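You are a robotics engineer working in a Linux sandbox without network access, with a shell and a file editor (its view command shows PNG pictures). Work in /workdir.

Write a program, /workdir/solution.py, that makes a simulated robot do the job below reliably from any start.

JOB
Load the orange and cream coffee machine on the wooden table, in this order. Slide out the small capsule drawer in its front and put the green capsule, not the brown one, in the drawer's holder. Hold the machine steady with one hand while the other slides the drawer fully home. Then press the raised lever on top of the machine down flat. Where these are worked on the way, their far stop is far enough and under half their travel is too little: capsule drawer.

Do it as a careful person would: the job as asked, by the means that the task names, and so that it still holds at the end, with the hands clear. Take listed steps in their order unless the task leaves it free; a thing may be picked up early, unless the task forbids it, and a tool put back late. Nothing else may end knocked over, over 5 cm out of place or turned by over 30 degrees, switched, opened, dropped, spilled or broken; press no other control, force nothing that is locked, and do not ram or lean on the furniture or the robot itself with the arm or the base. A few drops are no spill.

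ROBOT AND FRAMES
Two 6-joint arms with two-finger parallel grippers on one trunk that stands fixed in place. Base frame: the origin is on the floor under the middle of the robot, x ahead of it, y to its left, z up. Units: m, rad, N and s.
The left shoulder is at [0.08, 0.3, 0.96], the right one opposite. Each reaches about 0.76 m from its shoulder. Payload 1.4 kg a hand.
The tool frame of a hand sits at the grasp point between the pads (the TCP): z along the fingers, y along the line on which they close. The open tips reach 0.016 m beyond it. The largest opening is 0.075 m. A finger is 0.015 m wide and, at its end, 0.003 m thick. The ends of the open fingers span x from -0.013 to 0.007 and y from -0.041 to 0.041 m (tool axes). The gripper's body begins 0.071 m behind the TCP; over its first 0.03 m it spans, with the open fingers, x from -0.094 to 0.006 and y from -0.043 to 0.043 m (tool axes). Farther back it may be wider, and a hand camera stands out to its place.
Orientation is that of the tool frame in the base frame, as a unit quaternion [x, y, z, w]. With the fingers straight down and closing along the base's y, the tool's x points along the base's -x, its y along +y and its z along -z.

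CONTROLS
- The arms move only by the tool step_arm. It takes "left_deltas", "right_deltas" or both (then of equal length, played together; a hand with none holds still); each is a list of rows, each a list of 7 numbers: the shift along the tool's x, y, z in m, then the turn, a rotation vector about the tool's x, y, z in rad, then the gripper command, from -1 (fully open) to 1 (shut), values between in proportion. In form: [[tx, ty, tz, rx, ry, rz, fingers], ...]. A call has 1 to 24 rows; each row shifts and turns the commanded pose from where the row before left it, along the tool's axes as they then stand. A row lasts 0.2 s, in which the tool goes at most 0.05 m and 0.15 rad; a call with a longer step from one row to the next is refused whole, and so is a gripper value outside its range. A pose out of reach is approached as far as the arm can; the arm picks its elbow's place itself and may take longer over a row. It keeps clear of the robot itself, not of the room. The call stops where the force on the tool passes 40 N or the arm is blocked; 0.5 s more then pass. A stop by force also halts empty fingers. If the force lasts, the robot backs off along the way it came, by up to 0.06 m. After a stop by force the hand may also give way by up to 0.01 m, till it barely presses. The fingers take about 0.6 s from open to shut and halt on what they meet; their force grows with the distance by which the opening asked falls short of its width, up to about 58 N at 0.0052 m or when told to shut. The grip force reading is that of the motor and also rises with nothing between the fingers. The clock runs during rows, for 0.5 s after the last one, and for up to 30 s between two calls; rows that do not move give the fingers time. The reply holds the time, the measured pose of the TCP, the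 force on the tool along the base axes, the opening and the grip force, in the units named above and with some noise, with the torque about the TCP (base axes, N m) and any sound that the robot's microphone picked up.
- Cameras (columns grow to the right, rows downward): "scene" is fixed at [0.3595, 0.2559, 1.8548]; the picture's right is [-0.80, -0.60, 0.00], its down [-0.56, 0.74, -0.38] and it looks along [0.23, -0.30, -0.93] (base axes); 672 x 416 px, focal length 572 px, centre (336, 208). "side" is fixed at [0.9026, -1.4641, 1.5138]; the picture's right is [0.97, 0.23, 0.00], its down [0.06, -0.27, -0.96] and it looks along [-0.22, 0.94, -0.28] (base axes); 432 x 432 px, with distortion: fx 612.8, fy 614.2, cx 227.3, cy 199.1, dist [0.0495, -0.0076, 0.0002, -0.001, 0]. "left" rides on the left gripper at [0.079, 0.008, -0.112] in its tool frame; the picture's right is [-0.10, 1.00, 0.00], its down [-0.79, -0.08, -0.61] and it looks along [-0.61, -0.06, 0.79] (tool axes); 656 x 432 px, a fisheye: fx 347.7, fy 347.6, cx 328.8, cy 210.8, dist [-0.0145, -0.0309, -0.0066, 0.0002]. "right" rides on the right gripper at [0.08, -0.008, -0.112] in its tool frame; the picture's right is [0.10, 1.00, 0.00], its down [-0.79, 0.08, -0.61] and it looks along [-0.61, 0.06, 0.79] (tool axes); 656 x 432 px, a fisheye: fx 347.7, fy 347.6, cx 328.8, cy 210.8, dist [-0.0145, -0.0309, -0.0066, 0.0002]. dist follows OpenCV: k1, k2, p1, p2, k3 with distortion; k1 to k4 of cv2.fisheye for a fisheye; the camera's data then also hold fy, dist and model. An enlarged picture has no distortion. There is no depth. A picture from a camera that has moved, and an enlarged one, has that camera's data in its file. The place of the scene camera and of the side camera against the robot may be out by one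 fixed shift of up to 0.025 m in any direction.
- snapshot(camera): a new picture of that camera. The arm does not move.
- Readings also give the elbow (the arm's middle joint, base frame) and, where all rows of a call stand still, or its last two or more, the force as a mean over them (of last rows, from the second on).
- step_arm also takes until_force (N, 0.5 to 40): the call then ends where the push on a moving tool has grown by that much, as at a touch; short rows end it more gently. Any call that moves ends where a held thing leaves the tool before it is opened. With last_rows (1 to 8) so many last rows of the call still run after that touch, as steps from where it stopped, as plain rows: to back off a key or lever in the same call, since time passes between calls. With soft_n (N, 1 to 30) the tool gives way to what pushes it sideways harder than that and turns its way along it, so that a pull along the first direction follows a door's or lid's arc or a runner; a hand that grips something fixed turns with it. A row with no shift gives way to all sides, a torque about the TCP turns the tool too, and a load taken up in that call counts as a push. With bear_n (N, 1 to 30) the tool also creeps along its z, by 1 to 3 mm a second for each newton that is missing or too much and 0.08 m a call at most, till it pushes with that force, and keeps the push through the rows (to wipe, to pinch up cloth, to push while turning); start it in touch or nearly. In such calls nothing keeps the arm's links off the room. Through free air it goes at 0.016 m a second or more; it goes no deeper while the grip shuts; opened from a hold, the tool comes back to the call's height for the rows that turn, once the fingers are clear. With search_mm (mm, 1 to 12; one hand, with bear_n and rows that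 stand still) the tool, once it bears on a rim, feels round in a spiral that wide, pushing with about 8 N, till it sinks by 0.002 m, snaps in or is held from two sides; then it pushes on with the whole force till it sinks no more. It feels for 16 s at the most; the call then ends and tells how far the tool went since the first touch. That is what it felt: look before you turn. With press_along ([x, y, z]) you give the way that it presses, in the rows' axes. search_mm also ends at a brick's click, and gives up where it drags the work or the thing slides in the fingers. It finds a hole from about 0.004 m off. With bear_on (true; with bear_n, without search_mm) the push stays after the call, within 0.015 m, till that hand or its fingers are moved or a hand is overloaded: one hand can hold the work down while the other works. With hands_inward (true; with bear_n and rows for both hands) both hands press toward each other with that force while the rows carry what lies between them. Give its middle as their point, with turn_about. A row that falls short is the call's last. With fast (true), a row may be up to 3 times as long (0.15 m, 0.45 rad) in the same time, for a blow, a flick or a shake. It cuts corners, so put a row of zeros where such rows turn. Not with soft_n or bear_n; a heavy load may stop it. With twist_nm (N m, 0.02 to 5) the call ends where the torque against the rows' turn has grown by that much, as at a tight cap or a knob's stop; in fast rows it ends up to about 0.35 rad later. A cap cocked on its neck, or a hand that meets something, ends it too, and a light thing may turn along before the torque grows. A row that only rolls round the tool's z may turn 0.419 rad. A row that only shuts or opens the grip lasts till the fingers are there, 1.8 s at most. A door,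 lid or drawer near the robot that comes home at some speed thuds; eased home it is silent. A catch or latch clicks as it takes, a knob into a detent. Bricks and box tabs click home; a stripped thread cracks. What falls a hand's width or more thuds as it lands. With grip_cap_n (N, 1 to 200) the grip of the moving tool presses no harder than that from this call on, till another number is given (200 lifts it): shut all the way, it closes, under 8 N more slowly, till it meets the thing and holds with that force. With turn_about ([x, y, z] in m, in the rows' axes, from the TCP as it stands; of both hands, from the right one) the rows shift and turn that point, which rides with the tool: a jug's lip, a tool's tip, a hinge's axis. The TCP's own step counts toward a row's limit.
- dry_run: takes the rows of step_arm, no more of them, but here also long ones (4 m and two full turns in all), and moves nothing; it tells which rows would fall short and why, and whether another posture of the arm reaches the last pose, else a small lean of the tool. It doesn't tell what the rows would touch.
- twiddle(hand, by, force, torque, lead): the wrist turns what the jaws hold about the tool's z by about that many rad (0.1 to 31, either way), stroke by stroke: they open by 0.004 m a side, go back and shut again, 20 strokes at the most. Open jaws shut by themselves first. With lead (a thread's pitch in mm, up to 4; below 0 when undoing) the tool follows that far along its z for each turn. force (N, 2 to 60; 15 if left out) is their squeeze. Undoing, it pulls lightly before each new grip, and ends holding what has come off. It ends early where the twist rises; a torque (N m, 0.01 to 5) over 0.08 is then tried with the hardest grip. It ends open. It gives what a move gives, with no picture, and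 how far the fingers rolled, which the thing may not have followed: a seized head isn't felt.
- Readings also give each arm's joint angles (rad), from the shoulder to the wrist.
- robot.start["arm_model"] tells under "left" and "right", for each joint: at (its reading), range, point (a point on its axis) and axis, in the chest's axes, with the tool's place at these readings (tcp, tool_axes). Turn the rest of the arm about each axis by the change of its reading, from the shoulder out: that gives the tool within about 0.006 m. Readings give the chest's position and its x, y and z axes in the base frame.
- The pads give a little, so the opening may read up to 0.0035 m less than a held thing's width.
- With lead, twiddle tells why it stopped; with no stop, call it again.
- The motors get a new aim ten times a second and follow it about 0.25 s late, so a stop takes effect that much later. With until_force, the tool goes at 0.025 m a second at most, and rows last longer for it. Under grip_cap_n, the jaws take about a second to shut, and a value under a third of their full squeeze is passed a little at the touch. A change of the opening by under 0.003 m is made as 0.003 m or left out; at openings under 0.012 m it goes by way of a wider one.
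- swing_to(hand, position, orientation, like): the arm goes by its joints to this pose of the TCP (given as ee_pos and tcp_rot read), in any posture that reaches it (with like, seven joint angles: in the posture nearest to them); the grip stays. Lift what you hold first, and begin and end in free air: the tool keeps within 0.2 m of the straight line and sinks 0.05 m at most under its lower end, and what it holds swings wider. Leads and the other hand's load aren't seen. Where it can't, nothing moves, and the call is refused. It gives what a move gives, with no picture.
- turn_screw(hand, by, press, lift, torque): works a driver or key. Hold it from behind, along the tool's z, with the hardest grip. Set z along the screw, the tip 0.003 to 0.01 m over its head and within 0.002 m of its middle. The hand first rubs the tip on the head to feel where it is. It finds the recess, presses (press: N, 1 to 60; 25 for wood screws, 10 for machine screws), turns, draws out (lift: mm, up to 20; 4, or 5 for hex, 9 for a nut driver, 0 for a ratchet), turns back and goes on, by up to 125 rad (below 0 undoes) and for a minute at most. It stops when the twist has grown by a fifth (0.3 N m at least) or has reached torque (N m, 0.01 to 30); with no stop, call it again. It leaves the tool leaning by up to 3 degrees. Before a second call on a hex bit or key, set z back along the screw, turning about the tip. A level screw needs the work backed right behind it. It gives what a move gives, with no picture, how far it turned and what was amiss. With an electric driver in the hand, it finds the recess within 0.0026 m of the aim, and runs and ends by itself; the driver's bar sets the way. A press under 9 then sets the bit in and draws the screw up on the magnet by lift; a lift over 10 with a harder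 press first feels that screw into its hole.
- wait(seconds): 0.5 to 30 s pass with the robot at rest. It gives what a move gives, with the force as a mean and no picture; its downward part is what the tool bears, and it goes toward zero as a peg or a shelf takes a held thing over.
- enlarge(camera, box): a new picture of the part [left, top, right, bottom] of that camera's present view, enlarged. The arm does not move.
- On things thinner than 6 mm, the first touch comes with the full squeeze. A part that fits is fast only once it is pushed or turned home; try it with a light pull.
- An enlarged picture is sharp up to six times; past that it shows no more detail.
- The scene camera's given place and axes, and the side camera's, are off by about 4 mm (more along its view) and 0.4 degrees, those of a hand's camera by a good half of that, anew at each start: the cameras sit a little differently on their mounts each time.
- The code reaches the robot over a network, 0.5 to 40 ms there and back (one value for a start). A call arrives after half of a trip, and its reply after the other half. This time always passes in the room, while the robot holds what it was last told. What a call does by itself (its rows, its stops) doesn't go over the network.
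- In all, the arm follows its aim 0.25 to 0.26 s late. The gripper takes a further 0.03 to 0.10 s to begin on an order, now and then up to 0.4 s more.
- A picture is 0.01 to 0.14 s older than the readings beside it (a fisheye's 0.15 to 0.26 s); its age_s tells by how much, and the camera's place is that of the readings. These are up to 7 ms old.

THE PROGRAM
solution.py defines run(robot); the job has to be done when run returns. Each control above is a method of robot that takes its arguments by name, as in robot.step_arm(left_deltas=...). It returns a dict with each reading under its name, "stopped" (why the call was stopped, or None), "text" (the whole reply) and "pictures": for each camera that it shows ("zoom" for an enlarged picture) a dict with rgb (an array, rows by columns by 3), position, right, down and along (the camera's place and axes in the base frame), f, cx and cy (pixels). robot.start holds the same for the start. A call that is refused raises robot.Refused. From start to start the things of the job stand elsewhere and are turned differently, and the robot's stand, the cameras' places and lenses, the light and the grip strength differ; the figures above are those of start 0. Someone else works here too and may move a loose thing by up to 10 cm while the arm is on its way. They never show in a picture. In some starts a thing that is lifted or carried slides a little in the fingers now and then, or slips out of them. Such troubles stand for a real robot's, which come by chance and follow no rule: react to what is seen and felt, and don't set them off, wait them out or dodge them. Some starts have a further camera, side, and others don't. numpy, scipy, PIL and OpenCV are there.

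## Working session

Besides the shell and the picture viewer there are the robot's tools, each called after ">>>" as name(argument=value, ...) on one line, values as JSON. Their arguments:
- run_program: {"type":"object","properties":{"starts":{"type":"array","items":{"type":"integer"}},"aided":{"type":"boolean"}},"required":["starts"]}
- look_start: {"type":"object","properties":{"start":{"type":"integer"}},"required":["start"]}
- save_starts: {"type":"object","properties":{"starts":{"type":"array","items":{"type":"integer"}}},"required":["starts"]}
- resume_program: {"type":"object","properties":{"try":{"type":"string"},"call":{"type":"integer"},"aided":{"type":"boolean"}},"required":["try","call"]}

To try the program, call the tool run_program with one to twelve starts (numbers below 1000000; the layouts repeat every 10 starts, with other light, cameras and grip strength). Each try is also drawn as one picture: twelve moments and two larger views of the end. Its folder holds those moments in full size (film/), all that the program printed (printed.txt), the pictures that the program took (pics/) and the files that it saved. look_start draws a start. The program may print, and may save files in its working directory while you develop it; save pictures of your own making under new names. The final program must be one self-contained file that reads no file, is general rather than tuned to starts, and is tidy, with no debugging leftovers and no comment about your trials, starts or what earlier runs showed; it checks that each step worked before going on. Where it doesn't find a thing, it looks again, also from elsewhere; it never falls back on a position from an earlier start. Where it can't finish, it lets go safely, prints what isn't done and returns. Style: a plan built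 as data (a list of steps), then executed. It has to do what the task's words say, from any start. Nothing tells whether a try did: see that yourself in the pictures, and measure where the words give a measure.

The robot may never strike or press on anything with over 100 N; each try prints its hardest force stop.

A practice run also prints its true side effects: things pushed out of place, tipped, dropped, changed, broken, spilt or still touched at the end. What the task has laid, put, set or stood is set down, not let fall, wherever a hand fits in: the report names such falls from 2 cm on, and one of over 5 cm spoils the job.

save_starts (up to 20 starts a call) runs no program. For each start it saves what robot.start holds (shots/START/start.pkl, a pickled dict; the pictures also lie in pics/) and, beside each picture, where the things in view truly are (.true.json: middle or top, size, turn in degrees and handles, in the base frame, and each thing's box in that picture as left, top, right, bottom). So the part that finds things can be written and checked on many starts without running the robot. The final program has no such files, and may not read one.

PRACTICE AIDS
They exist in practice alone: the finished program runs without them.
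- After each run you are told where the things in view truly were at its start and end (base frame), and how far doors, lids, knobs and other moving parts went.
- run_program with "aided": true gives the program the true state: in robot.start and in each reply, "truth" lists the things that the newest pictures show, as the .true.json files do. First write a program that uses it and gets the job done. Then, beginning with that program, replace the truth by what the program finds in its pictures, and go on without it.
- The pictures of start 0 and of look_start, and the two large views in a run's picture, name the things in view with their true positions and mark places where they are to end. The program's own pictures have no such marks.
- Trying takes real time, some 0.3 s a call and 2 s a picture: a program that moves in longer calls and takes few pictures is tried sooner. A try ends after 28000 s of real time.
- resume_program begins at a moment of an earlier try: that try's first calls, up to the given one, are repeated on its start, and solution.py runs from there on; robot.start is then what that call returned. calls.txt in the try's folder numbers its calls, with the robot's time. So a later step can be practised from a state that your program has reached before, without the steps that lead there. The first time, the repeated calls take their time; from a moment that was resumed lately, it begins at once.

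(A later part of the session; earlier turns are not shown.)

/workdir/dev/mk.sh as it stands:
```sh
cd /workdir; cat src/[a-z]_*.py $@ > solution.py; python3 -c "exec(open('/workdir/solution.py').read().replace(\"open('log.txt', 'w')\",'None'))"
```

>>> run_program(starts=[5010,5121,5232,5343,5454,5565,5676,5787,5898,5909,6020,6133])

```text
start 5010: the program ran to its end; ended at 245 s after 150 calls; force stops 0; side effects: none; picture: runs/061_start5010/film.png
truly, at the start (base frame, m): capsule drawer middle [0.576, 0.042, 0.924], slid to 0.0 (shut 0.0, open 0.072); coffee capsule middle [0.506, -0.181, 0.764], turned -28.0 degrees; capsule holder top [0.599, 0.037, 0.924], turned -103.0 degrees; capsule coffee machine middle [0.687, 0.017, 0.871], turned -103.0 degrees; piercing lever middle [0.66, 0.023, 1.079], turned to 54.3 degrees (shut 0.0, open 55.0); crumb of crust middle [0.428, 0.244, 0.753], turned -46.0 degrees; crumb of crust middle [0.405, 0.228, 0.751], turned 22.0 degrees; crumb of crust middle [0.45, 0.224, 0.752], turned -113.0 degrees; crumb of crust middle [0.475, 0.24, 0.752], turned 180.0 degrees; coffee capsule middle [0.5, -0.24, 0.764], turned -180.0 degrees; napkin middle [0.477, 0.387, 0.751], its own corners [[0.62, 0.525, 0.751], [0.36, 0.532, 0.753], [0.345, 0.266, 0.751], [0.605, 0.259, 0.752]], 100% lying open; short coffee button middle [0.606, 0.075, 0.995], slid to -0.0 (shut 0.0, open 0.002); mandarin middle [0.708, 0.27, 0.779], turned 180.0 degrees; fruit bowl middle [0.75, 0.27, 0.779], turned -180.0 degrees; long coffee button middle [0.588, -0.001, 0.995], slid to -0.0 (shut 0.0, open 0.002); mandarin middle [0.763, 0.242, 0.778], turned 180.0 degrees
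truly, at the end (base frame, m): capsule drawer middle [0.576, 0.042, 0.924], slid to 0.0 (shut 0.0, open 0.072); coffee capsule middle [0.596, 0.039, 0.939], turned 20.0 degrees; capsule holder top [0.599, 0.036, 0.924], turned -103.0 degrees; capsule coffee machine middle [0.687, 0.016, 0.871], turned -103.0 degrees; piercing lever middle [0.621, 0.031, 1.003], turned to 0.3 degrees (shut 0.0, open 55.0); napkin middle [0.477, 0.387, 0.751], its own corners [[0.62, 0.525, 0.751], [0.36, 0.532, 0.753], [0.345, 0.266, 0.751], [0.605, 0.259, 0.752]], 100% lying open; crumb of crust middle [0.428, 0.244, 0.753], turned -46.0 degrees; crumb of crust middle [0.405, 0.228, 0.751], turned 22.0 degrees; crumb of crust middle [0.475, 0.24, 0.752], turned 180.0 degrees; coffee capsule middle [0.5, -0.24, 0.764], turned -180.0 degrees; short coffee button middle [0.605, 0.075, 0.995], slid to -0.0 (shut 0.0, open 0.002)
truly, parts that move: capsule drawer slides from 0 (shut) to 72 (open) mm: 0 at the start, 0 to 72 on the way, 0 at the end; piercing lever turns from 0 (shut) to 55 (open) degrees: 54.3 at the start, 0.3 to 54.4 on the way, 0.3 at the end; short coffee button slides from 0 (shut) to 2 (open) mm: -0 at the start, -0 to -0 on the way, -0 at the end; long coffee button slides from 0 (shut) to 2 (open) mm: -0 at the start, -0 to -0 on the way, -0 at the end
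Done: the capsule is in, the drawer is home and the lever is flat.

start 5121: the program ran to its end; ended at 255 s after 161 calls; force stops 0; side effects: none; picture: runs/061_start5121/film.png
truly, at the start (base frame, m): capsule drawer middle [0.56, -0.018, 0.924], slid to 0.0001 (shut 0.0, open 0.072); coffee capsule middle [0.419, -0.075, 0.764], turned -150.0 degrees; capsule holder top [0.582, -0.009, 0.924], turned -69.0 degrees; capsule coffee machine middle [0.667, 0.023, 0.871], turned -69.0 degrees; piercing lever middle [0.641, 0.013, 1.079], turned to 54.3 degrees (shut 0.0, open 55.0); coffee capsule middle [0.4, -0.24, 0.764], turned -180.0 degrees; crumb of crust middle [0.375, 0.24, 0.752], turned 180.0 degrees; napkin middle [0.377, 0.387, 0.751], its own corners [[0.52, 0.525, 0.751], [0.26, 0.532, 0.753], [0.245, 0.266, 0.751], [0.505, 0.259, 0.752]], 100% lying open; crumb of crust middle [0.328, 0.244, 0.753], turned -46.0 degrees; crumb of crust middle [0.35, 0.224, 0.752], turned -113.0 degrees; crumb of crust middle [0.305, 0.228, 0.751], turned 22.0 degrees; mandarin middle [0.608, 0.27, 0.779], turned 180.0 degrees; fruit bowl middle [0.65, 0.27, 0.779], turned -180.0 degrees; mandarin middle [0.663, 0.242, 0.778], turned 180.0 degrees; mandarin middle [0.672, 0.299, 0.779], turned -179.0 degrees; baguette middle [0.65, 0.48, 0.776], turned 180.0 degrees
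truly, at the end (base frame, m): capsule drawer middle [0.56, -0.018, 0.924], slid to 0.0 (shut 0.0, open 0.072); coffee capsule middle [0.578, -0.011, 0.939], turned 147.0 degrees; capsule holder top [0.582, -0.01, 0.924], turned -69.0 degrees; capsule coffee machine middle [0.667, 0.022, 0.871], turned -69.0 degrees; piercing lever middle [0.604, -0.002, 1.002], turned to 0.2 degrees (shut 0.0, open 55.0); napkin middle [0.377, 0.387, 0.751], its own corners [[0.52, 0.525, 0.751], [0.26, 0.532, 0.753], [0.245, 0.266, 0.751], [0.505, 0.259, 0.752]], 100% lying open; crumb of crust middle [0.328, 0.244, 0.753], turned -46.0 degrees; crumb of crust middle [0.375, 0.24, 0.752], turned 180.0 degrees; crumb of crust middle [0.305, 0.228, 0.751], turned 22.0 degrees; crumb of crust middle [0.35, 0.224, 0.752], turned -113.0 degrees; coffee capsule middle [0.4, -0.24, 0.764], turned -180.0 degrees; mandarin middle [0.608, 0.27, 0.779], turned 180.0 degrees; baguette middle [0.65, 0.48, 0.776], turned 180.0 degrees; fruit bowl middle [0.65, 0.27, 0.779], turned -180.0 degrees; mandarin middle [0.672, 0.299, 0.779], turned -179.0 degrees; mandarin middle [0.663, 0.242, 0.778], turned 180.0 degrees
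truly, parts that move: capsule drawer slides from 0 (shut) to 72 (open) mm: 0.1 at the start, 0 to 70.9 on the way, 0 at the end; piercing lever turns from 0 (shut) to 55 (open) degrees: 54.3 at the start, 0.2 to 54.4 on the way, 0.2 at the end; long coffee button slides from 0 (shut) to 2 (open) mm: -0 at the start, -0 to -0 on the way, -0 at the end; short coffee button slides from 0 (shut) to 2 (open) mm: -0 at the start, -0 to -0 on the way, -0 at the end; radio tuning knob turns from 0 (shut) to 270 (open) degrees: 0 at the start, 0 to 0 on the way, 0 at the end; radio volume knob turns from 0 (shut) to 270 (open) degrees: 0 at the start, 0 to 0 on the way, 0 at the end
Done: the capsule is in, the drawer is home and the lever is flat.

start 5232: the program ran to its end; ended at 249 s after 157 calls; force stops 0; side effects: none; picture: runs/061_start5232/film.png
truly, at the start (base frame, m): capsule drawer middle [0.488, 0.03, 0.924], slid to 0.0001 (shut 0.0, open 0.072); coffee capsule middle [0.355, -0.065, 0.764], turned -158.0 degrees; capsule holder top [0.511, 0.03, 0.924], turned -90.0 degrees; capsule coffee machine middle [0.602, 0.03, 0.871], turned -90.0 degrees; piercing lever middle [0.575, 0.03, 1.079], turned to 54.4 degrees (shut 0.0, open 55.0); coffee capsule middle [0.35, -0.24, 0.764], turned -180.0 degrees; crumb of crust middle [0.325, 0.24, 0.752], turned 180.0 degrees; napkin middle [0.327, 0.387, 0.751], its own corners [[0.47, 0.525, 0.751], [0.21, 0.532, 0.753], [0.195, 0.266, 0.751], [0.455, 0.259, 0.752]], 100% lying open; crumb of crust middle [0.3, 0.224, 0.752], turned -113.0 degrees; crumb of crust middle [0.278, 0.244, 0.753], turned -46.0 degrees; mandarin middle [0.558, 0.27, 0.779], turned 180.0 degrees;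 crumb of crust middle [0.255, 0.228, 0.751], turned 22.0 degrees; fruit bowl middle [0.6, 0.27, 0.779], turned -180.0 degrees; mandarin middle [0.613, 0.242, 0.778], turned 180.0 degrees; mandarin middle [0.622, 0.299, 0.779], turned -179.0 degrees; short coffee button middle [0.51, 0.069, 0.995], slid to -0.0 (shut 0.0, open 0.002)
truly, at the end (base frame, m): capsule drawer middle [0.488, 0.03, 0.924], slid to 0.0 (shut 0.0, open 0.072); coffee capsule middle [0.509, 0.03, 0.939], turned 151.0 degrees; capsule holder top [0.511, 0.03, 0.924], turned -90.0 degrees; capsule coffee machine middle [0.602, 0.03, 0.871], turned -90.0 degrees; piercing lever middle [0.535, 0.03, 1.002], turned to 0.1 degrees (shut 0.0, open 55.0); napkin middle [0.327, 0.387, 0.751], its own corners [[0.47, 0.525, 0.751], [0.21, 0.532, 0.753], [0.195, 0.266, 0.751], [0.455, 0.259, 0.752]], 100% lying open; coffee capsule middle [0.35, -0.24, 0.764], turned -180.0 degrees; crumb of crust middle [0.278, 0.244, 0.753], turned -46.0 degrees; crumb of crust middle [0.325, 0.24, 0.752], turned 180.0 degrees; crumb of crust middle [0.3, 0.224, 0.752], turned -113.0 degrees; crumb of crust middle [0.255, 0.228, 0.751], turned 22.0 degrees; mandarin middle [0.558, 0.27, 0.779], turned 180.0 degrees; short coffee button middle [0.509, 0.069, 0.995], slid to -0.0 (shut 0.0, open 0.002); baguette middle [0.6, 0.48, 0.776], turned 180.0 degrees; fruit bowl middle [0.6, 0.27, 0.779], turned -180.0 degrees; mandarin middle [0.622, 0.299, 0.779], turned -179.0 degrees
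truly, parts that move: capsule drawer slides from 0 (shut) to 72 (open) mm: 0.1 at the start, 0 to 70 on the way, 0 at the end; piercing lever turns from 0 (shut) to 55 (open) degrees: 54.4 at the start, 0.1 to 54.4 on the way, 0.1 at the end; short coffee button slides from 0 (shut) to 2 (open) mm: -0 at the start, -0 to -0 on the way, -0 at the end; long coffee button slides from 0 (shut) to 2 (open) mm: -0 at the start, -0 to -0 on the way, -0 at the end
Done: the capsule is in, the drawer is home and the lever is flat.

start 5343: the program ran to its end; ended at 245 s after 152 calls; force stops 0; side effects: none; picture: runs/061_start5343/film.png
truly, at the start (base frame, m): capsule drawer middle [0.59, -0.011, 0.924], slid to 0.0001 (shut 0.0, open 0.072); coffee capsule middle [0.447, 0.048, 0.764], turned -90.0 degrees; capsule holder top [0.613, -0.013, 0.924], turned -95.0 degrees; capsule coffee machine middle [0.704, -0.021, 0.871], turned -95.0 degrees; piercing lever middle [0.676, -0.019, 1.079], turned to 54.3 degrees (shut 0.0, open 55.0); coffee capsule middle [0.396, -0.028, 0.764], turned 135.0 degrees; long coffee button middle [0.608, -0.052, 0.995], slid to -0.0 (shut 0.0, open 0.002); tea towel middle [0.572, -0.573, 1.037], its own corners [[0.661, -0.478, 0.911], [0.473, -0.657, 0.913], [0.491, -0.667, 0.918], [0.67, -0.483, 0.921]], 6% lying open; short coffee button middle [0.615, 0.026, 0.995], slid to -0.0 (shut 0.0, open 0.002); capsule coffee machine plug middle [0.807, -0.31, 0.771], turned 134.0 degrees
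truly, at the end (base frame, m): capsule drawer middle [0.59, -0.011, 0.924], slid to 0.0 (shut 0.0, open 0.072); coffee capsule middle [0.613, -0.012, 0.939], turned -63.0 degrees; capsule holder top [0.613, -0.013, 0.924], turned -95.0 degrees; capsule coffee machine middle [0.703, -0.021, 0.871], turned -95.0 degrees; piercing lever middle [0.636, -0.015, 1.003], turned to 0.7 degrees (shut 0.0, open 55.0); tea towel middle [0.572, -0.573, 1.037], its own corners [[0.661, -0.478, 0.911], [0.473, -0.657, 0.913], [0.491, -0.667, 0.918], [0.67, -0.483, 0.921]], 6% lying open; coffee capsule middle [0.396, -0.028, 0.764], turned 135.0 degrees
truly, parts that move: capsule drawer slides from 0 (shut) to 72 (open) mm: 0.1 at the start, 0 to 68.8 on the way, 0 at the end; piercing lever turns from 0 (shut) to 55 (open) degrees: 54.3 at the start, 0.7 to 54.4 on the way, 0.7 at the end; long coffee button slides from 0 (shut) to 2 (open) mm: -0 at the start, -0 to -0 on the way, -0 at the end; short coffee button slides from 0 (shut) to 2 (open) mm: -0 at the start, -0 to -0 on the way, -0 at the end; radio tuning knob turns from 0 (shut) to 270 (open) degrees: 0 at the start, 0 to 0 on the way, 0 at the end
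Done: the capsule is in, the drawer is home and the lever is flat.

start 5454: the program ran to its end; ended at 237 s after 152 calls; force stops 0; side effects: none; picture: runs/061_start5454/film.png
truly, at the start (base frame, m): capsule drawer middle [0.521, -0.111, 0.924], slid to 0.0001 (shut 0.0, open 0.072); coffee capsule middle [0.397, -0.132, 0.764], turned -99.0 degrees; capsule holder top [0.539, -0.097, 0.924], turned -52.0 degrees; capsule coffee machine middle [0.611, -0.041, 0.871], turned -52.0 degrees; piercing lever middle [0.589, -0.058, 1.079], turned to 54.3 degrees (shut 0.0, open 55.0); coffee capsule middle [0.4, -0.24, 0.764], turned -180.0 degrees; crumb of crust middle [0.375, 0.24, 0.752], turned 180.0 degrees; crumb of crust middle [0.328, 0.244, 0.753], turned -46.0 degrees; crumb of crust middle [0.35, 0.224, 0.752], turned -113.0 degrees; napkin middle [0.377, 0.387, 0.751], its own corners [[0.52, 0.525, 0.751], [0.26, 0.532, 0.753], [0.245, 0.266, 0.751], [0.505, 0.259, 0.752]], 100% lying open; crumb of crust middle [0.305, 0.228, 0.751], turned 22.0 degrees; mandarin middle [0.608, 0.27, 0.779], turned 180.0 degrees; long coffee button middle [0.562, -0.128, 0.995], slid to -0.0 (shut 0.0, open 0.002); fruit bowl middle [0.65, 0.27, 0.779], turned -180.0 degrees; short coffee button middle [0.514, -0.067, 0.995], slid to -0.0 (shut 0.0, open 0.002); mandarin middle [0.663, 0.242, 0.778], turned 180.0 degrees
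truly, at the end (base frame, m): capsule drawer middle [0.52, -0.111, 0.924], slid to 0.0 (shut 0.0, open 0.072); coffee capsule middle [0.538, -0.098, 0.939], turned -26.0 degrees; capsule holder top [0.539, -0.096, 0.924], turned -52.0 degrees; capsule coffee machine middle [0.61, -0.041, 0.871], turned -52.0 degrees; piercing lever middle [0.557, -0.082, 1.002], turned to 0.1 degrees (shut 0.0, open 55.0); napkin middle [0.377, 0.387, 0.751], its own corners [[0.52, 0.525, 0.751], [0.26, 0.532, 0.753], [0.245, 0.266, 0.751], [0.505, 0.259, 0.752]], 100% lying open; coffee capsule middle [0.4, -0.24, 0.764], turned -180.0 degrees; crumb of crust middle [0.328, 0.244, 0.753], turned -46.0 degrees; crumb of crust middle [0.305, 0.228, 0.751], turned 22.0 degrees; crumb of crust middle [0.375, 0.24, 0.752], turned 180.0 degrees; crumb of crust middle [0.35, 0.224, 0.752], turned -113.0 degrees; long coffee button middle [0.561, -0.128, 0.995], slid to -0.0 (shut 0.0, open 0.002); short coffee button middle [0.513, -0.067, 0.995], slid to -0.0 (shut 0.0, open 0.002); mandarin middle [0.608, 0.27, 0.779], turned 180.0 degrees; baguette middle [0.65, 0.48, 0.776], turned 180.0 degrees; fruit bowl middle [0.65, 0.27, 0.779], turned -180.0 degrees
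truly, parts that move: capsule drawer slides from 0 (shut) to 72 (open) mm: 0.1 at the start, 0 to 69.3 on the way, 0 at the end; piercing lever turns from 0 (shut) to 55 (open) degrees: 54.3 at the start, 0.1 to 54.4 on the way, 0.1 at the end; long coffee button slides from 0 (shut) to 2 (open) mm: -0 at the start, -0 to -0 on the way, -0 at the end; short coffee button slides from 0 (shut) to 2 (open) mm: -0 at the start, -0 to -0 on the way, -0 at the end
Done: the capsule is in, the drawer is home and the lever is flat.

start 5565: the program ran to its end; ended at 292 s after 197 calls; force stops 0; side effects: none; picture: runs/061_start5565/film.png
truly, at the start (base frame, m): capsule drawer middle [0.537, 0.102, 0.924], slid to 0.0001 (shut 0.0, open 0.072); coffee capsule middle [0.385, -0.022, 0.764], turned -61.0 degrees; capsule holder top [0.56, 0.105, 0.924], turned -83.0 degrees; capsule coffee machine middle [0.65, 0.116, 0.871], turned -83.0 degrees; piercing lever middle [0.623, 0.113, 1.079], turned to 54.4 degrees (shut 0.0, open 55.0); crumb of crust middle [0.375, 0.34, 0.752], turned 180.0 degrees; crumb of crust middle [0.35, 0.324, 0.752], turned -113.0 degrees; crumb of crust middle [0.328, 0.344, 0.753], turned -46.0 degrees; crumb of crust middle [0.305, 0.328, 0.751], turned 22.0 degrees; coffee capsule middle [0.4, -0.14, 0.764], turned -180.0 degrees; napkin middle [0.377, 0.487, 0.751], its own corners [[0.52, 0.625, 0.751], [0.26, 0.632, 0.753], [0.245, 0.366, 0.751], [0.505, 0.359, 0.752]], 100% lying open; short coffee button middle [0.553, 0.143, 0.995], slid to -0.0 (shut 0.0, open 0.002); mandarin middle [0.608, 0.37, 0.779], turned 180.0 degrees; fruit bowl middle [0.65, 0.37, 0.779], turned -180.0 degrees; mandarin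 middle [0.663, 0.342, 0.778], turned 180.0 degrees; long coffee button middle [0.563, 0.066, 0.995], slid to -0.0 (shut 0.0, open 0.002)
truly, at the end (base frame, m): capsule drawer middle [0.536, 0.102, 0.924], slid to 0.0 (shut 0.0, open 0.072); coffee capsule middle [0.557, 0.104, 0.939], turned 29.0 degrees; capsule holder top [0.56, 0.105, 0.924], turned -83.0 degrees; capsule coffee machine middle [0.65, 0.117, 0.871], turned -83.0 degrees; piercing lever middle [0.583, 0.108, 1.003], turned to 0.2 degrees (shut 0.0, open 55.0); crumb of crust middle [0.328, 0.344, 0.753], turned -46.0 degrees; crumb of crust middle [0.305, 0.328, 0.751], turned 22.0 degrees; crumb of crust middle [0.35, 0.324, 0.752], turned -113.0 degrees; crumb of crust middle [0.375, 0.34, 0.752], turned 180.0 degrees; napkin middle [0.377, 0.487, 0.751], its own corners [[0.52, 0.625, 0.751], [0.26, 0.632, 0.753], [0.245, 0.366, 0.751], [0.505, 0.359, 0.752]], 100% lying open; short coffee button middle [0.553, 0.144, 0.995], slid to -0.0 (shut 0.0, open 0.002); coffee capsule middle [0.4, -0.14, 0.764], turned -180.0 degrees; mandarin middle [0.608, 0.37, 0.779], turned 180.0 degrees; long coffee button middle [0.563, 0.066, 0.995], slid to -0.0 (shut 0.0, open 0.002); fruit bowl middle [0.65, 0.37, 0.779], turned -180.0 degrees; mandarin middle [0.663, 0.342, 0.778], turned 180.0 degrees
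truly, parts that move: capsule drawer slides from 0 (shut) to 72 (open) mm: 0.1 at the start, 0 to 72 on the way, 0 at the end; piercing lever turns from 0 (shut) to 55 (open) degrees: 54.4 at the start, 0.2 to 54.4 on the way, 0.2 at the end; short coffee button slides from 0 (shut) to 2 (open) mm: -0 at the start, -0 to -0 on the way, -0 at the end; long coffee button slides from 0 (shut) to 2 (open) mm: -0 at the start, -0 to -0 on the way, -0 at the end
Could not press the lever flat: the lever stands at 48 degrees.
Could not press the lever flat: the left camera does not show the lever's knob.
Could not press the lever flat: the left camera does not show the lever's knob.
Could not press the lever flat: the left camera does not show the lever's knob.
Not done: press the lever flat; take the hands clear

start 5676: the program ran to its end; ended at 239 s after 157 calls; force stops 0; side effects: none; picture: runs/061_start5676/film.png
truly, at the start (base frame, m): capsule drawer middle [0.528, -0.011, 0.924], slid to 0.0001 (shut 0.0, open 0.072); coffee capsule middle [0.459, -0.163, 0.764], turned -139.0 degrees; capsule holder top [0.551, -0.003, 0.924], turned -72.0 degrees; capsule coffee machine middle [0.637, 0.025, 0.871], turned -72.0 degrees; piercing lever middle [0.611, 0.016, 1.079], turned to 54.3 degrees (shut 0.0, open 55.0); coffee capsule middle [0.45, -0.24, 0.764], turned -180.0 degrees; crumb of crust middle [0.378, 0.244, 0.753], turned -46.0 degrees; crumb of crust middle [0.425, 0.24, 0.752], turned 180.0 degrees; crumb of crust middle [0.4, 0.224, 0.752], turned -113.0 degrees; crumb of crust middle [0.355, 0.228, 0.751], turned 22.0 degrees; napkin middle [0.427, 0.387, 0.751], its own corners [[0.57, 0.525, 0.751], [0.31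, 0.532, 0.753], [0.295, 0.266, 0.751], [0.555, 0.259, 0.752]], 100% lying open; mandarin middle [0.658, 0.27, 0.779], turned 180.0 degrees; short coffee button middle [0.537, 0.033, 0.995], slid to -0.0 (shut 0.0, open 0.002); fruit bowl middle [0.7, 0.27, 0.779], turned -180.0 degrees; long coffee button middle [0.561, -0.041, 0.995], slid to -0.0 (shut 0.0, open 0.002); mandarin middle [0.713, 0.242, 0.778], turned 180.0 degrees
truly, at the end (base frame, m): capsule drawer middle [0.528, -0.01, 0.924], slid to 0.0 (shut 0.0, open 0.072); coffee capsule middle [0.548, -0.006, 0.939], turned -169.0 degrees; capsule holder top [0.551, -0.003, 0.924], turned -72.0 degrees; capsule coffee machine middle [0.637, 0.025, 0.871], turned -72.0 degrees; piercing lever middle [0.573, 0.004, 1.003], turned to 0.5 degrees (shut 0.0, open 55.0); napkin middle [0.427, 0.387, 0.751], its own corners [[0.57, 0.525, 0.751], [0.31, 0.532, 0.753], [0.295, 0.266, 0.751], [0.555, 0.259, 0.752]], 100% lying open; crumb of crust middle [0.378, 0.244, 0.753], turned -46.0 degrees; crumb of crust middle [0.355, 0.228, 0.751], turned 22.0 degrees; coffee capsule middle [0.45, -0.24, 0.764], turned -180.0 degrees; crumb of crust middle [0.4, 0.224, 0.752], turned -113.0 degrees; crumb of crust middle [0.425, 0.24, 0.752], turned 180.0 degrees; long coffee button middle [0.561, -0.04, 0.995], slid to -0.0 (shut 0.0, open 0.002); short coffee button middle [0.537, 0.034, 0.995], slid to -0.0 (shut 0.0, open 0.002); mandarin middle [0.658, 0.27, 0.779], turned 180.0 degrees
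truly, parts that move: capsule drawer slides from 0 (shut) to 72 (open) mm: 0.1 at the start, 0 to 72 on the way, 0 at the end; piercing lever turns from 0 (shut) to 55 (open) degrees: 54.3 at the start, 0.5 to 54.5 on the way, 0.5 at the end; short coffee button slides from 0 (shut) to 2 (open) mm: -0 at the start, -0 to -0 on the way, -0 at the end; long coffee button slides from 0 (shut) to 2 (open) mm: -0 at the start, -0 to -0 on the way, -0 at the end
Done: the capsule is in, the drawer is home and the lever is flat.

start 5787: the program ran to its end; ended at 227 s after 151 calls; force stops 0; side effects: none; picture: runs/061_start5787/film.png
truly, at the start (base frame, m): capsule drawer middle [0.506, 0.04, 0.924], slid to 0.0 (shut 0.0, open 0.072); coffee capsule middle [0.381, -0.09, 0.764], turned -112.0 degrees; capsule holder top [0.528, 0.032, 0.924], turned -109.0 degrees; capsule coffee machine middle [0.614, 0.003, 0.871], turned -109.0 degrees; piercing lever middle [0.588, 0.012, 1.079], turned to 54.3 degrees (shut 0.0, open 55.0); coffee capsule middle [0.4, -0.24, 0.764], turned -180.0 degrees; crumb of crust middle [0.375, 0.24, 0.752], turned 180.0 degrees; crumb of crust middle [0.328, 0.244, 0.753], turned -46.0 degrees; crumb of crust middle [0.35, 0.224, 0.752], turned -113.0 degrees; napkin middle [0.377, 0.387, 0.751], its own corners [[0.52, 0.525, 0.751], [0.26, 0.532, 0.753], [0.245, 0.266, 0.751], [0.505, 0.259, 0.752]], 100% lying open; crumb of crust middle [0.305, 0.228, 0.751], turned 22.0 degrees; mandarin middle [0.608, 0.27, 0.779], turned 180.0 degrees; fruit bowl middle [0.65, 0.27, 0.779], turned -180.0 degrees; short coffee button middle [0.539, 0.07, 0.995], slid to -0.0 (shut 0.0, open 0.002); mandarin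 middle [0.663, 0.242, 0.778], turned 180.0 degrees; mandarin middle [0.672, 0.299, 0.779], turned -179.0 degrees
truly, at the end (base frame, m): capsule drawer middle [0.506, 0.04, 0.924], slid to 0.0 (shut 0.0, open 0.072); coffee capsule middle [0.525, 0.035, 0.939], turned -79.0 degrees; capsule holder top [0.528, 0.033, 0.924], turned -109.0 degrees; capsule coffee machine middle [0.614, 0.004, 0.871], turned -109.0 degrees; piercing lever middle [0.55, 0.025, 1.003], turned to 0.7 degrees (shut 0.0, open 55.0); napkin middle [0.377, 0.387, 0.751], its own corners [[0.52, 0.525, 0.751], [0.26, 0.532, 0.753], [0.245, 0.266, 0.751], [0.505, 0.259, 0.752]], 100% lying open; coffee capsule middle [0.4, -0.24, 0.764], turned -180.0 degrees; crumb of crust middle [0.328, 0.244, 0.753], turned -46.0 degrees; crumb of crust middle [0.375, 0.24, 0.752], turned 180.0 degrees; crumb of crust middle [0.305, 0.228, 0.751], turned 22.0 degrees; crumb of crust middle [0.35, 0.224, 0.752], turned -113.0 degrees; mandarin middle [0.608, 0.27, 0.779], turned 180.0 degrees; short coffee button middle [0.539, 0.07, 0.995], slid to -0.0 (shut 0.0, open 0.002); baguette middle [0.65, 0.48, 0.776], turned 180.0 degrees; fruit bowl middle [0.65, 0.27, 0.779], turned -180.0 degrees; long coffee button middle [0.514, -0.003, 0.995], slid to -0.0 (shut 0.0, open 0.002)
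truly, parts that move: capsule drawer slides from 0 (shut) to 72 (open) mm: 0 at the start, 0 to 69.1 on the way, 0 at the end; piercing lever turns from 0 (shut) to 55 (open) degrees: 54.3 at the start, 0.7 to 54.4 on the way, 0.7 at the end; short coffee button slides from 0 (shut) to 2 (open) mm: -0 at the start, -0 to -0 on the way, -0 at the end; long coffee button slides from 0 (shut) to 2 (open) mm: -0 at the start, -0 to -0 on the way, -0 at the end
Done: the capsule is in, the drawer is home and the lever is flat.

start 5898: the program ran to its end; ended at 238 s after 155 calls; force stops 0; side effects: none; picture: runs/061_start5898/film.png
truly, at the start (base frame, m): capsule drawer middle [0.552, -0.026, 0.924], slid to 0.0001 (shut 0.0, open 0.072); coffee capsule middle [0.404, -0.208, 0.764], turned 95.0 degrees; capsule holder top [0.572, -0.039, 0.924], turned -124.0 degrees; capsule coffee machine middle [0.647, -0.09, 0.871], turned -124.0 degrees; piercing lever middle [0.624, -0.075, 1.079], turned to 54.3 degrees (shut 0.0, open 55.0); coffee capsule middle [0.4, -0.29, 0.764], turned -180.0 degrees; napkin middle [0.377, 0.337, 0.751], its own corners [[0.52, 0.475, 0.751], [0.26, 0.482, 0.753], [0.245, 0.216, 0.751], [0.505, 0.209, 0.752]], 100% lying open; crumb of crust middle [0.375, 0.19, 0.752], turned 180.0 degrees; crumb of crust middle [0.328, 0.194, 0.753], turned -46.0 degrees; crumb of crust middle [0.35, 0.174, 0.752], turned -113.0 degrees; crumb of crust middle [0.305, 0.178, 0.751], turned 22.0 degrees; mandarin middle [0.608, 0.22, 0.779], turned 180.0 degrees; fruit bowl middle [0.65, 0.22, 0.779], turned -180.0 degrees; long coffee button middle [0.548, -0.07, 0.995], slid to -0.0 (shut 0.0, open 0.002); mandarin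 middle [0.672, 0.249, 0.779], turned -179.0 degrees; baguette middle [0.65, 0.43, 0.776], turned 180.0 degrees
truly, at the end (base frame, m): capsule drawer middle [0.552, -0.026, 0.924], slid to 0.0 (shut 0.0, open 0.072); coffee capsule middle [0.57, -0.039, 0.939], turned 114.0 degrees; capsule holder top [0.571, -0.04, 0.924], turned -124.0 degrees; capsule coffee machine middle [0.646, -0.091, 0.871], turned -124.0 degrees; piercing lever middle [0.591, -0.053, 1.003], turned to 0.4 degrees (shut 0.0, open 55.0); napkin middle [0.377, 0.337, 0.751], its own corners [[0.52, 0.475, 0.751], [0.26, 0.482, 0.753], [0.245, 0.216, 0.751], [0.505, 0.209, 0.752]], 100% lying open; coffee capsule middle [0.4, -0.29, 0.764], turned -180.0 degrees; crumb of crust middle [0.328, 0.194, 0.753], turned -46.0 degrees; crumb of crust middle [0.375, 0.19, 0.752], turned 180.0 degrees; crumb of crust middle [0.305, 0.178, 0.751], turned 22.0 degrees; crumb of crust middle [0.35, 0.174, 0.752], turned -113.0 degrees; long coffee button middle [0.548, -0.071, 0.995], slid to -0.0 (shut 0.0, open 0.002); mandarin middle [0.608, 0.22, 0.779], turned 180.0 degrees; baguette middle [0.65, 0.43, 0.776], turned 180.0 degrees; fruit bowl middle [0.65, 0.22, 0.779], turned -180.0 degrees; mandarin middle [0.672, 0.249, 0.779], turned -179.0 degrees
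truly, parts that move: capsule drawer slides from 0 (shut) to 72 (open) mm: 0.1 at the start, 0 to 71.8 on the way, 0 at the end; piercing lever turns from 0 (shut) to 55 (open) degrees: 54.3 at the start, 0.4 to 54.4 on the way, 0.4 at the end; long coffee button slides from 0 (shut) to 2 (open) mm: -0 at the start, -0 to -0 on the way, -0 at the end; short coffee button slides from 0 (shut) to 2 (open) mm: -0 at the start, -0 to -0 on the way, -0 at the end
Done: the capsule is in, the drawer is home and the lever is flat.

start 5909: the program ran to its end; ended at 235 s after 154 calls; force stops 0; side effects: none; picture: runs/061_start5909/film.png
truly, at the start (base frame, m): capsule drawer middle [0.517, 0.012, 0.924], slid to 0.0001 (shut 0.0, open 0.072); coffee capsule middle [0.385, -0.064, 0.764], turned -62.0 degrees; capsule holder top [0.54, 0.006, 0.924], turned -105.0 degrees; capsule coffee machine middle [0.627, -0.018, 0.871], turned -105.0 degrees; piercing lever middle [0.6, -0.01, 1.079], turned to 54.3 degrees (shut 0.0, open 55.0); coffee capsule middle [0.4, -0.24, 0.764], turned -180.0 degrees; crumb of crust middle [0.375, 0.24, 0.752], turned 180.0 degrees; crumb of crust middle [0.328, 0.244, 0.753], turned -46.0 degrees; crumb of crust middle [0.35, 0.224, 0.752], turned -113.0 degrees; napkin middle [0.377, 0.387, 0.751], its own corners [[0.52, 0.525, 0.751], [0.26, 0.532, 0.753], [0.245, 0.266, 0.751], [0.505, 0.259, 0.752]], 100% lying open; crumb of crust middle [0.305, 0.228, 0.751], turned 22.0 degrees; mandarin middle [0.608, 0.27, 0.779], turned 180.0 degrees; fruit bowl middle [0.65, 0.27, 0.779], turned -180.0 degrees; mandarin middle [0.663, 0.242, 0.778], turned 180.0 degrees; mandarin middle [0.672, 0.299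, 0.779], turned -179.0 degrees; short coffee button middle [0.548, 0.044, 0.995], slid to -0.0 (shut 0.0, open 0.002)
truly, at the end (base frame, m): capsule drawer middle [0.517, 0.013, 0.924], slid to 0.0 (shut 0.0, open 0.072); coffee capsule middle [0.539, 0.006, 0.939], turned -129.0 degrees; capsule holder top [0.54, 0.006, 0.924], turned -105.0 degrees; capsule coffee machine middle [0.627, -0.017, 0.871], turned -105.0 degrees; piercing lever middle [0.562, 0.0, 1.002], turned to 0.2 degrees (shut 0.0, open 55.0); napkin middle [0.377, 0.387, 0.751], its own corners [[0.52, 0.525, 0.751], [0.26, 0.532, 0.753], [0.245, 0.266, 0.751], [0.505, 0.259, 0.752]], 100% lying open; crumb of crust middle [0.328, 0.244, 0.753], turned -46.0 degrees; coffee capsule middle [0.4, -0.24, 0.764], turned -180.0 degrees; crumb of crust middle [0.305, 0.228, 0.751], turned 22.0 degrees; crumb of crust middle [0.375, 0.24, 0.752], turned 180.0 degrees; crumb of crust middle [0.35, 0.224, 0.752], turned -113.0 degrees; mandarin middle [0.608, 0.27, 0.779], turned 180.0 degrees; long coffee button middle [0.527, -0.031, 0.995], slid to -0.0 (shut 0.0, open 0.002); short coffee button middle [0.548, 0.044, 0.995], slid to -0.0 (shut 0.0, open 0.002); baguette middle [0.65, 0.48, 0.776], turned 180.0 degrees; fruit bowl middle [0.65, 0.27, 0.779], turned -180.0 degrees
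truly, parts that move: capsule drawer slides from 0 (shut) to 72 (open) mm: 0.1 at the start, 0 to 69.1 on the way, 0 at the end; piercing lever turns from 0 (shut) to 55 (open) degrees: 54.3 at the start, 0.2 to 54.4 on the way, 0.2 at the end; short coffee button slides from 0 (shut) to 2 (open) mm: -0 at the start, -0 to -0 on the way, -0 at the end; long coffee button slides from 0 (shut) to 2 (open) mm: -0 at the start, -0 to -0 on the way, -0 at the end
Done: the capsule is in, the drawer is home and the lever is flat.

start 6020: the program ran to its end; ended at 256 s after 167 calls; force stops 0; side effects: none; picture: runs/061_start6020/film.png
truly, at the start (base frame, m): capsule drawer middle [0.576, 0.042, 0.924], slid to 0.0 (shut 0.0, open 0.072); coffee capsule middle [0.506, -0.181, 0.764], turned -28.0 degrees; capsule holder top [0.599, 0.037, 0.924], turned -103.0 degrees; capsule coffee machine middle [0.687, 0.017, 0.871], turned -103.0 degrees; piercing lever middle [0.66, 0.023, 1.079], turned to 54.3 degrees (shut 0.0, open 55.0); crumb of crust middle [0.428, 0.244, 0.753], turned -46.0 degrees; crumb of crust middle [0.405, 0.228, 0.751], turned 22.0 degrees; crumb of crust middle [0.45, 0.224, 0.752], turned -113.0 degrees; crumb of crust middle [0.475, 0.24, 0.752], turned 180.0 degrees; coffee capsule middle [0.5, -0.24, 0.764], turned -180.0 degrees; napkin middle [0.477, 0.387, 0.751], its own corners [[0.62, 0.525, 0.751], [0.36, 0.532, 0.753], [0.345, 0.266, 0.751], [0.605, 0.259, 0.752]], 100% lying open; short coffee button middle [0.606, 0.075, 0.995], slid to -0.0 (shut 0.0, open 0.002); mandarin middle [0.708, 0.27, 0.779], turned 180.0 degrees; fruit bowl middle [0.75, 0.27, 0.779], turned -180.0 degrees; long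 coffee button middle [0.588, -0.001, 0.995], slid to -0.0 (shut 0.0, open 0.002); mandarin middle [0.763, 0.242, 0.778], turned 180.0 degrees
truly, at the end (base frame, m): capsule drawer middle [0.576, 0.042, 0.924], slid to 0.0 (shut 0.0, open 0.072); coffee capsule middle [0.598, 0.038, 0.939], turned -11.0 degrees; capsule holder top [0.599, 0.037, 0.924], turned -103.0 degrees; capsule coffee machine middle [0.687, 0.017, 0.871], turned -103.0 degrees; piercing lever middle [0.622, 0.032, 1.002], turned to 0.1 degrees (shut 0.0, open 55.0); napkin middle [0.477, 0.387, 0.751], its own corners [[0.62, 0.525, 0.751], [0.36, 0.532, 0.753], [0.345, 0.266, 0.751], [0.605, 0.259, 0.752]], 100% lying open; crumb of crust middle [0.428, 0.244, 0.753], turned -46.0 degrees; crumb of crust middle [0.405, 0.228, 0.751], turned 22.0 degrees; coffee capsule middle [0.5, -0.24, 0.764], turned -180.0 degrees; short coffee button middle [0.606, 0.075, 0.995], slid to -0.0 (shut 0.0, open 0.002)
truly, parts that move: capsule drawer slides from 0 (shut) to 72 (open) mm: 0 at the start, 0 to 70 on the way, 0 at the end; piercing lever turns from 0 (shut) to 55 (open) degrees: 54.3 at the start, 0.1 to 54.4 on the way, 0.1 at the end; short coffee button slides from 0 (shut) to 2 (open) mm: -0 at the start, -0 to -0 on the way, -0 at the end; long coffee button slides from 0 (shut) to 2 (open) mm: -0 at the start, -0 to -0 on the way, -0 at the end
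Done: the capsule is in, the drawer is home and the lever is flat.

start 6133: the program ran to its end; ended at 249 s after 161 calls; force stops 0; side effects: none; picture: runs/061_start6133/film.png
truly, at the start (base frame, m): capsule drawer middle [0.59, -0.011, 0.924], slid to 0.0001 (shut 0.0, open 0.072); coffee capsule middle [0.447, 0.048, 0.764], turned -90.0 degrees; capsule holder top [0.613, -0.013, 0.924], turned -95.0 degrees; capsule coffee machine middle [0.704, -0.021, 0.871], turned -95.0 degrees; piercing lever middle [0.676, -0.019, 1.079], turned to 54.3 degrees (shut 0.0, open 55.0); coffee capsule middle [0.396, -0.028, 0.764], turned 135.0 degrees; long coffee button middle [0.608, -0.052, 0.995], slid to -0.0 (shut 0.0, open 0.002); tea towel middle [0.572, -0.573, 1.037], its own corners [[0.661, -0.478, 0.911], [0.473, -0.657, 0.913], [0.491, -0.667, 0.918], [0.67, -0.483, 0.921]], 6% lying open; short coffee button middle [0.615, 0.026, 0.995], slid to -0.0 (shut 0.0, open 0.002); capsule coffee machine plug middle [0.807, -0.31, 0.771], turned 134.0 degrees
truly, at the end (base frame, m): capsule drawer middle [0.59, -0.011, 0.924], slid to 0.0 (shut 0.0, open 0.072); coffee capsule middle [0.61, -0.01, 0.939], turned -67.0 degrees; capsule holder top [0.613, -0.014, 0.924], turned -95.0 degrees; capsule coffee machine middle [0.703, -0.022, 0.871], turned -95.0 degrees; piercing lever middle [0.636, -0.016, 1.002], turned to 0.0 degrees (shut 0.0, open 55.0); tea towel middle [0.572, -0.573, 1.037], its own corners [[0.661, -0.478, 0.911], [0.473, -0.657, 0.913], [0.491, -0.667, 0.918], [0.67, -0.483, 0.921]], 6% lying open; coffee capsule middle [0.396, -0.028, 0.764], turned 135.0 degrees
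truly, parts that move: capsule drawer slides from 0 (shut) to 72 (open) mm: 0.1 at the start, 0 to 72 on the way, 0 at the end; piercing lever turns from 0 (shut) to 55 (open) degrees: 54.3 at the start, -0 to 54.5 on the way, 0 at the end; long coffee button slides from 0 (shut) to 2 (open) mm: -0 at the start, -0 to -0 on the way, -0 at the end; short coffee button slides from 0 (shut) to 2 (open) mm: -0 at the start, -0 to -0 on the way, -0 at the end; radio tuning knob turns from 0 (shut) to 270 (open) degrees: 0 at the start, 0 to 0 on the way, 0 at the end
Done: the capsule is in, the drawer is home and the lever is flat.
```

```bash
cd /workdir && ls runs/061_start5565/pics | grep png | tail -22 | tr '\n' ' '; tail -60 runs/061_start5565/calls.txt | tr '\n' ';'; echo; python3 dev/m.py 4 400 $(ls runs/061_start5565/pics/*zoom.png | tail -22 | head -12); sed -n '/def look_at_machine/,/def scan_table/p' src/d_world.py; sed -n '/def overview/,/def find_machine/p' src/f_job.py
```

```text
144_zoom.png 146_zoom.png 190_zoom.png 192_zoom.png 196_zoom.png 197_zoom.png 198_zoom.png 200_zoom.png 202_zoom.png 204_zoom.png 208_zoom.png 209_zoom.png 210_zoom.png 211_zoom.png 214_zoom.png 216_zoom.png 220_zoom.png 221_zoom.png 222_zoom.png 223_zoom.png 226_zoom.png 228_zoom.png 138 204.3 s step_arm;139 207.0 s step_arm;140 209.6 s step_arm;141 211.9 s step_arm;142 214.0 s step_arm;143 216.0 s step_arm;144 217.9 s step_arm;145 219.9 s step_arm;146 221.8 s step_arm;147 223.8 s step_arm;148 225.7 s step_arm;149 227.7 s step_arm;150 229.6 s step_arm;151 231.5 s step_arm;152 233.5 s step_arm;153 235.2 s step_arm;154 236.8 s step_arm;155 237.9 s step_arm;156 239.3 s step_arm;157 240.4 s step_arm;158 243.6 s step_arm;159 243.7 s enlarge;160 247.0 s step_arm;161 247.0 s enlarge;162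 248.1 s step_arm;163 249.0 s step_arm;164 252.0 s step_arm;165 252.0 s enlarge;166 252.3 s enlarge;167 253.2 s enlarge;168 253.5 s enlarge;169 256.6 s step_arm;170 256.6 s enlarge;171 259.7 s step_arm;172 259.7 s enlarge;173 260.8 s step_arm;174 261.7 s step_arm;175 265.1 s step_arm;176 265.2 s enlarge;177 265.4 s enlarge;178 266.2 s enlarge;179 266.5 s enlarge;180 269.8 s step_arm;181 269.8 s enlarge;182 272.9 s step_arm;183 272.9 s enlarge;184 273.9 s step_arm;185 274.9 s step_arm;186 278.3 s step_arm;187 278.3 s enlarge;188 278.6 s enlarge;189 279.4 s enlarge;190 279.6 s enlarge;191 283.3 s step_arm;192 283.3 s enlarge;193 286.8 s step_arm;194 286.8 s enlarge;195 287.9 s step_arm;196 288.8 s step_arm;197 292.2 s step_arm;
    def look_at_machine(self, camera, scan=None):
        """Refine the belief from one new picture of the machine."""
        if camera in self.arms:
            reading = self.arms[camera].reading
            self.doubt(ERRORS[camera], 0.002 + 0.015 * min(1.0, norm(reading - self.last_seen[camera])))
            self.last_seen[camera] = reading
        if scan:
            self.doubt(scan[0], np.ptp(scan[1]))
        self.doubt([0, 1, YAW, SLIDE, ANGLE], (0.002, 0.002, 0.01, 0.0015, 0.01))
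        view = self.view(camera, apply(self.frame(), (0.10, 0, 0.15)), 0.24)
        best = self.fit_machine(view, self.value, self.spread, 40, scan)
        for guess in self.chance.multivariate_normal(self.value, self.spread, 8):
            if best.share < 0.6:
                guess[[SLIDE, ANGLE]] = self.value[[SLIDE, ANGLE]]
                other = self.fit_machine(view, self.value, self.spread, 120, scan, guess)
                best = max(best, other, key=lambda result: result.matches)
        require(self.accept(best, 45), f"the {camera} camera does not show the machine as expected")

    def look_at_knob(self, camera):
        """Refine the belief from a hand camera's picture of the lever's knob."""
        self.doubt(ERRORS[camera], 0.01)
        self.doubt(ANGLE, 0.01)
        view = self.view(camera, apply(self.frame(LEVER), KNOB.corners.mean(0)), 0.08)
        result = self.fit_machine(view, self.value, self.spread, 60)
        require(self.accept(result, 14), f"the {camera} camera does not show the lever's knob")

    def scan_table(self):
    def overview(self, scan):
        """Look at the machine from above with the hands out of the way, or else from the front."""
        self.clear_hands()
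        try:
            self.world.look_at_machine("scene", scan)
        except Trouble:
            self.survey(self.worker, scan)

    # The machine

    def find_machine(self):
```

View /workdir/view/a.png

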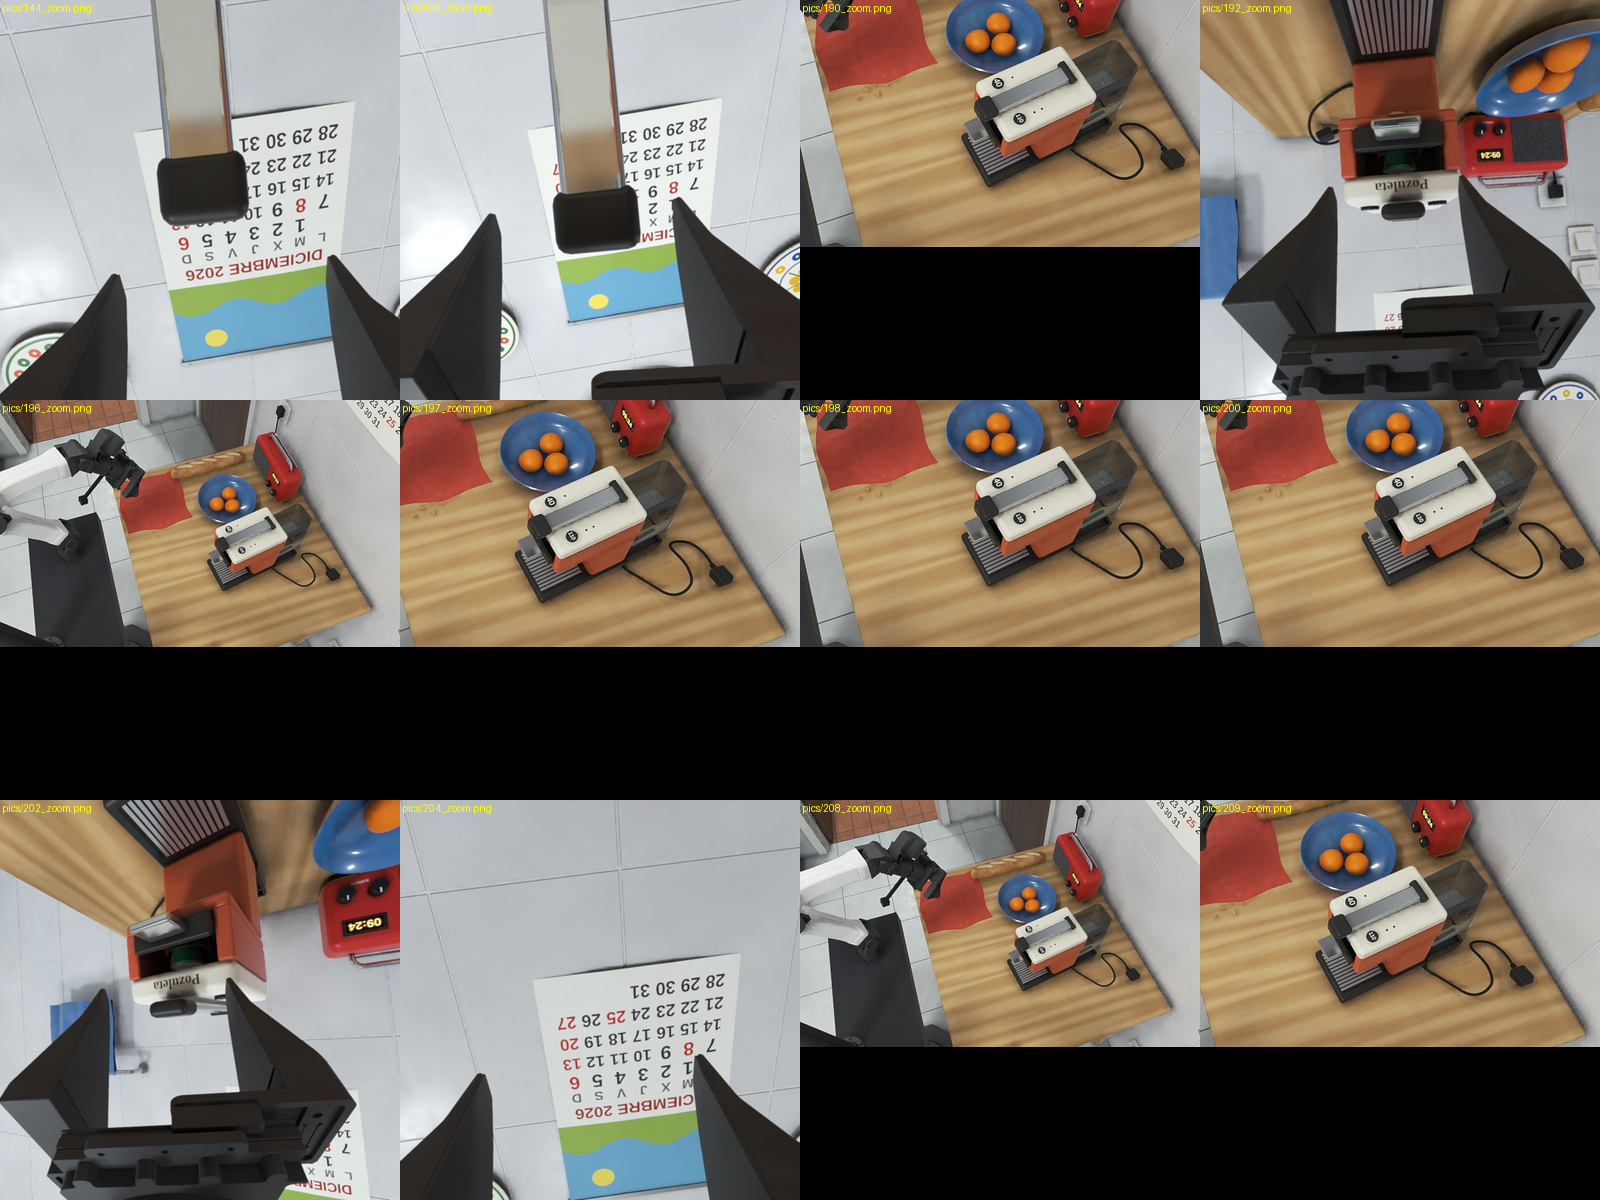

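```bash
cd /workdir && sh dev/mk.sh dev/dbg.py
```

```text
(no output)
```

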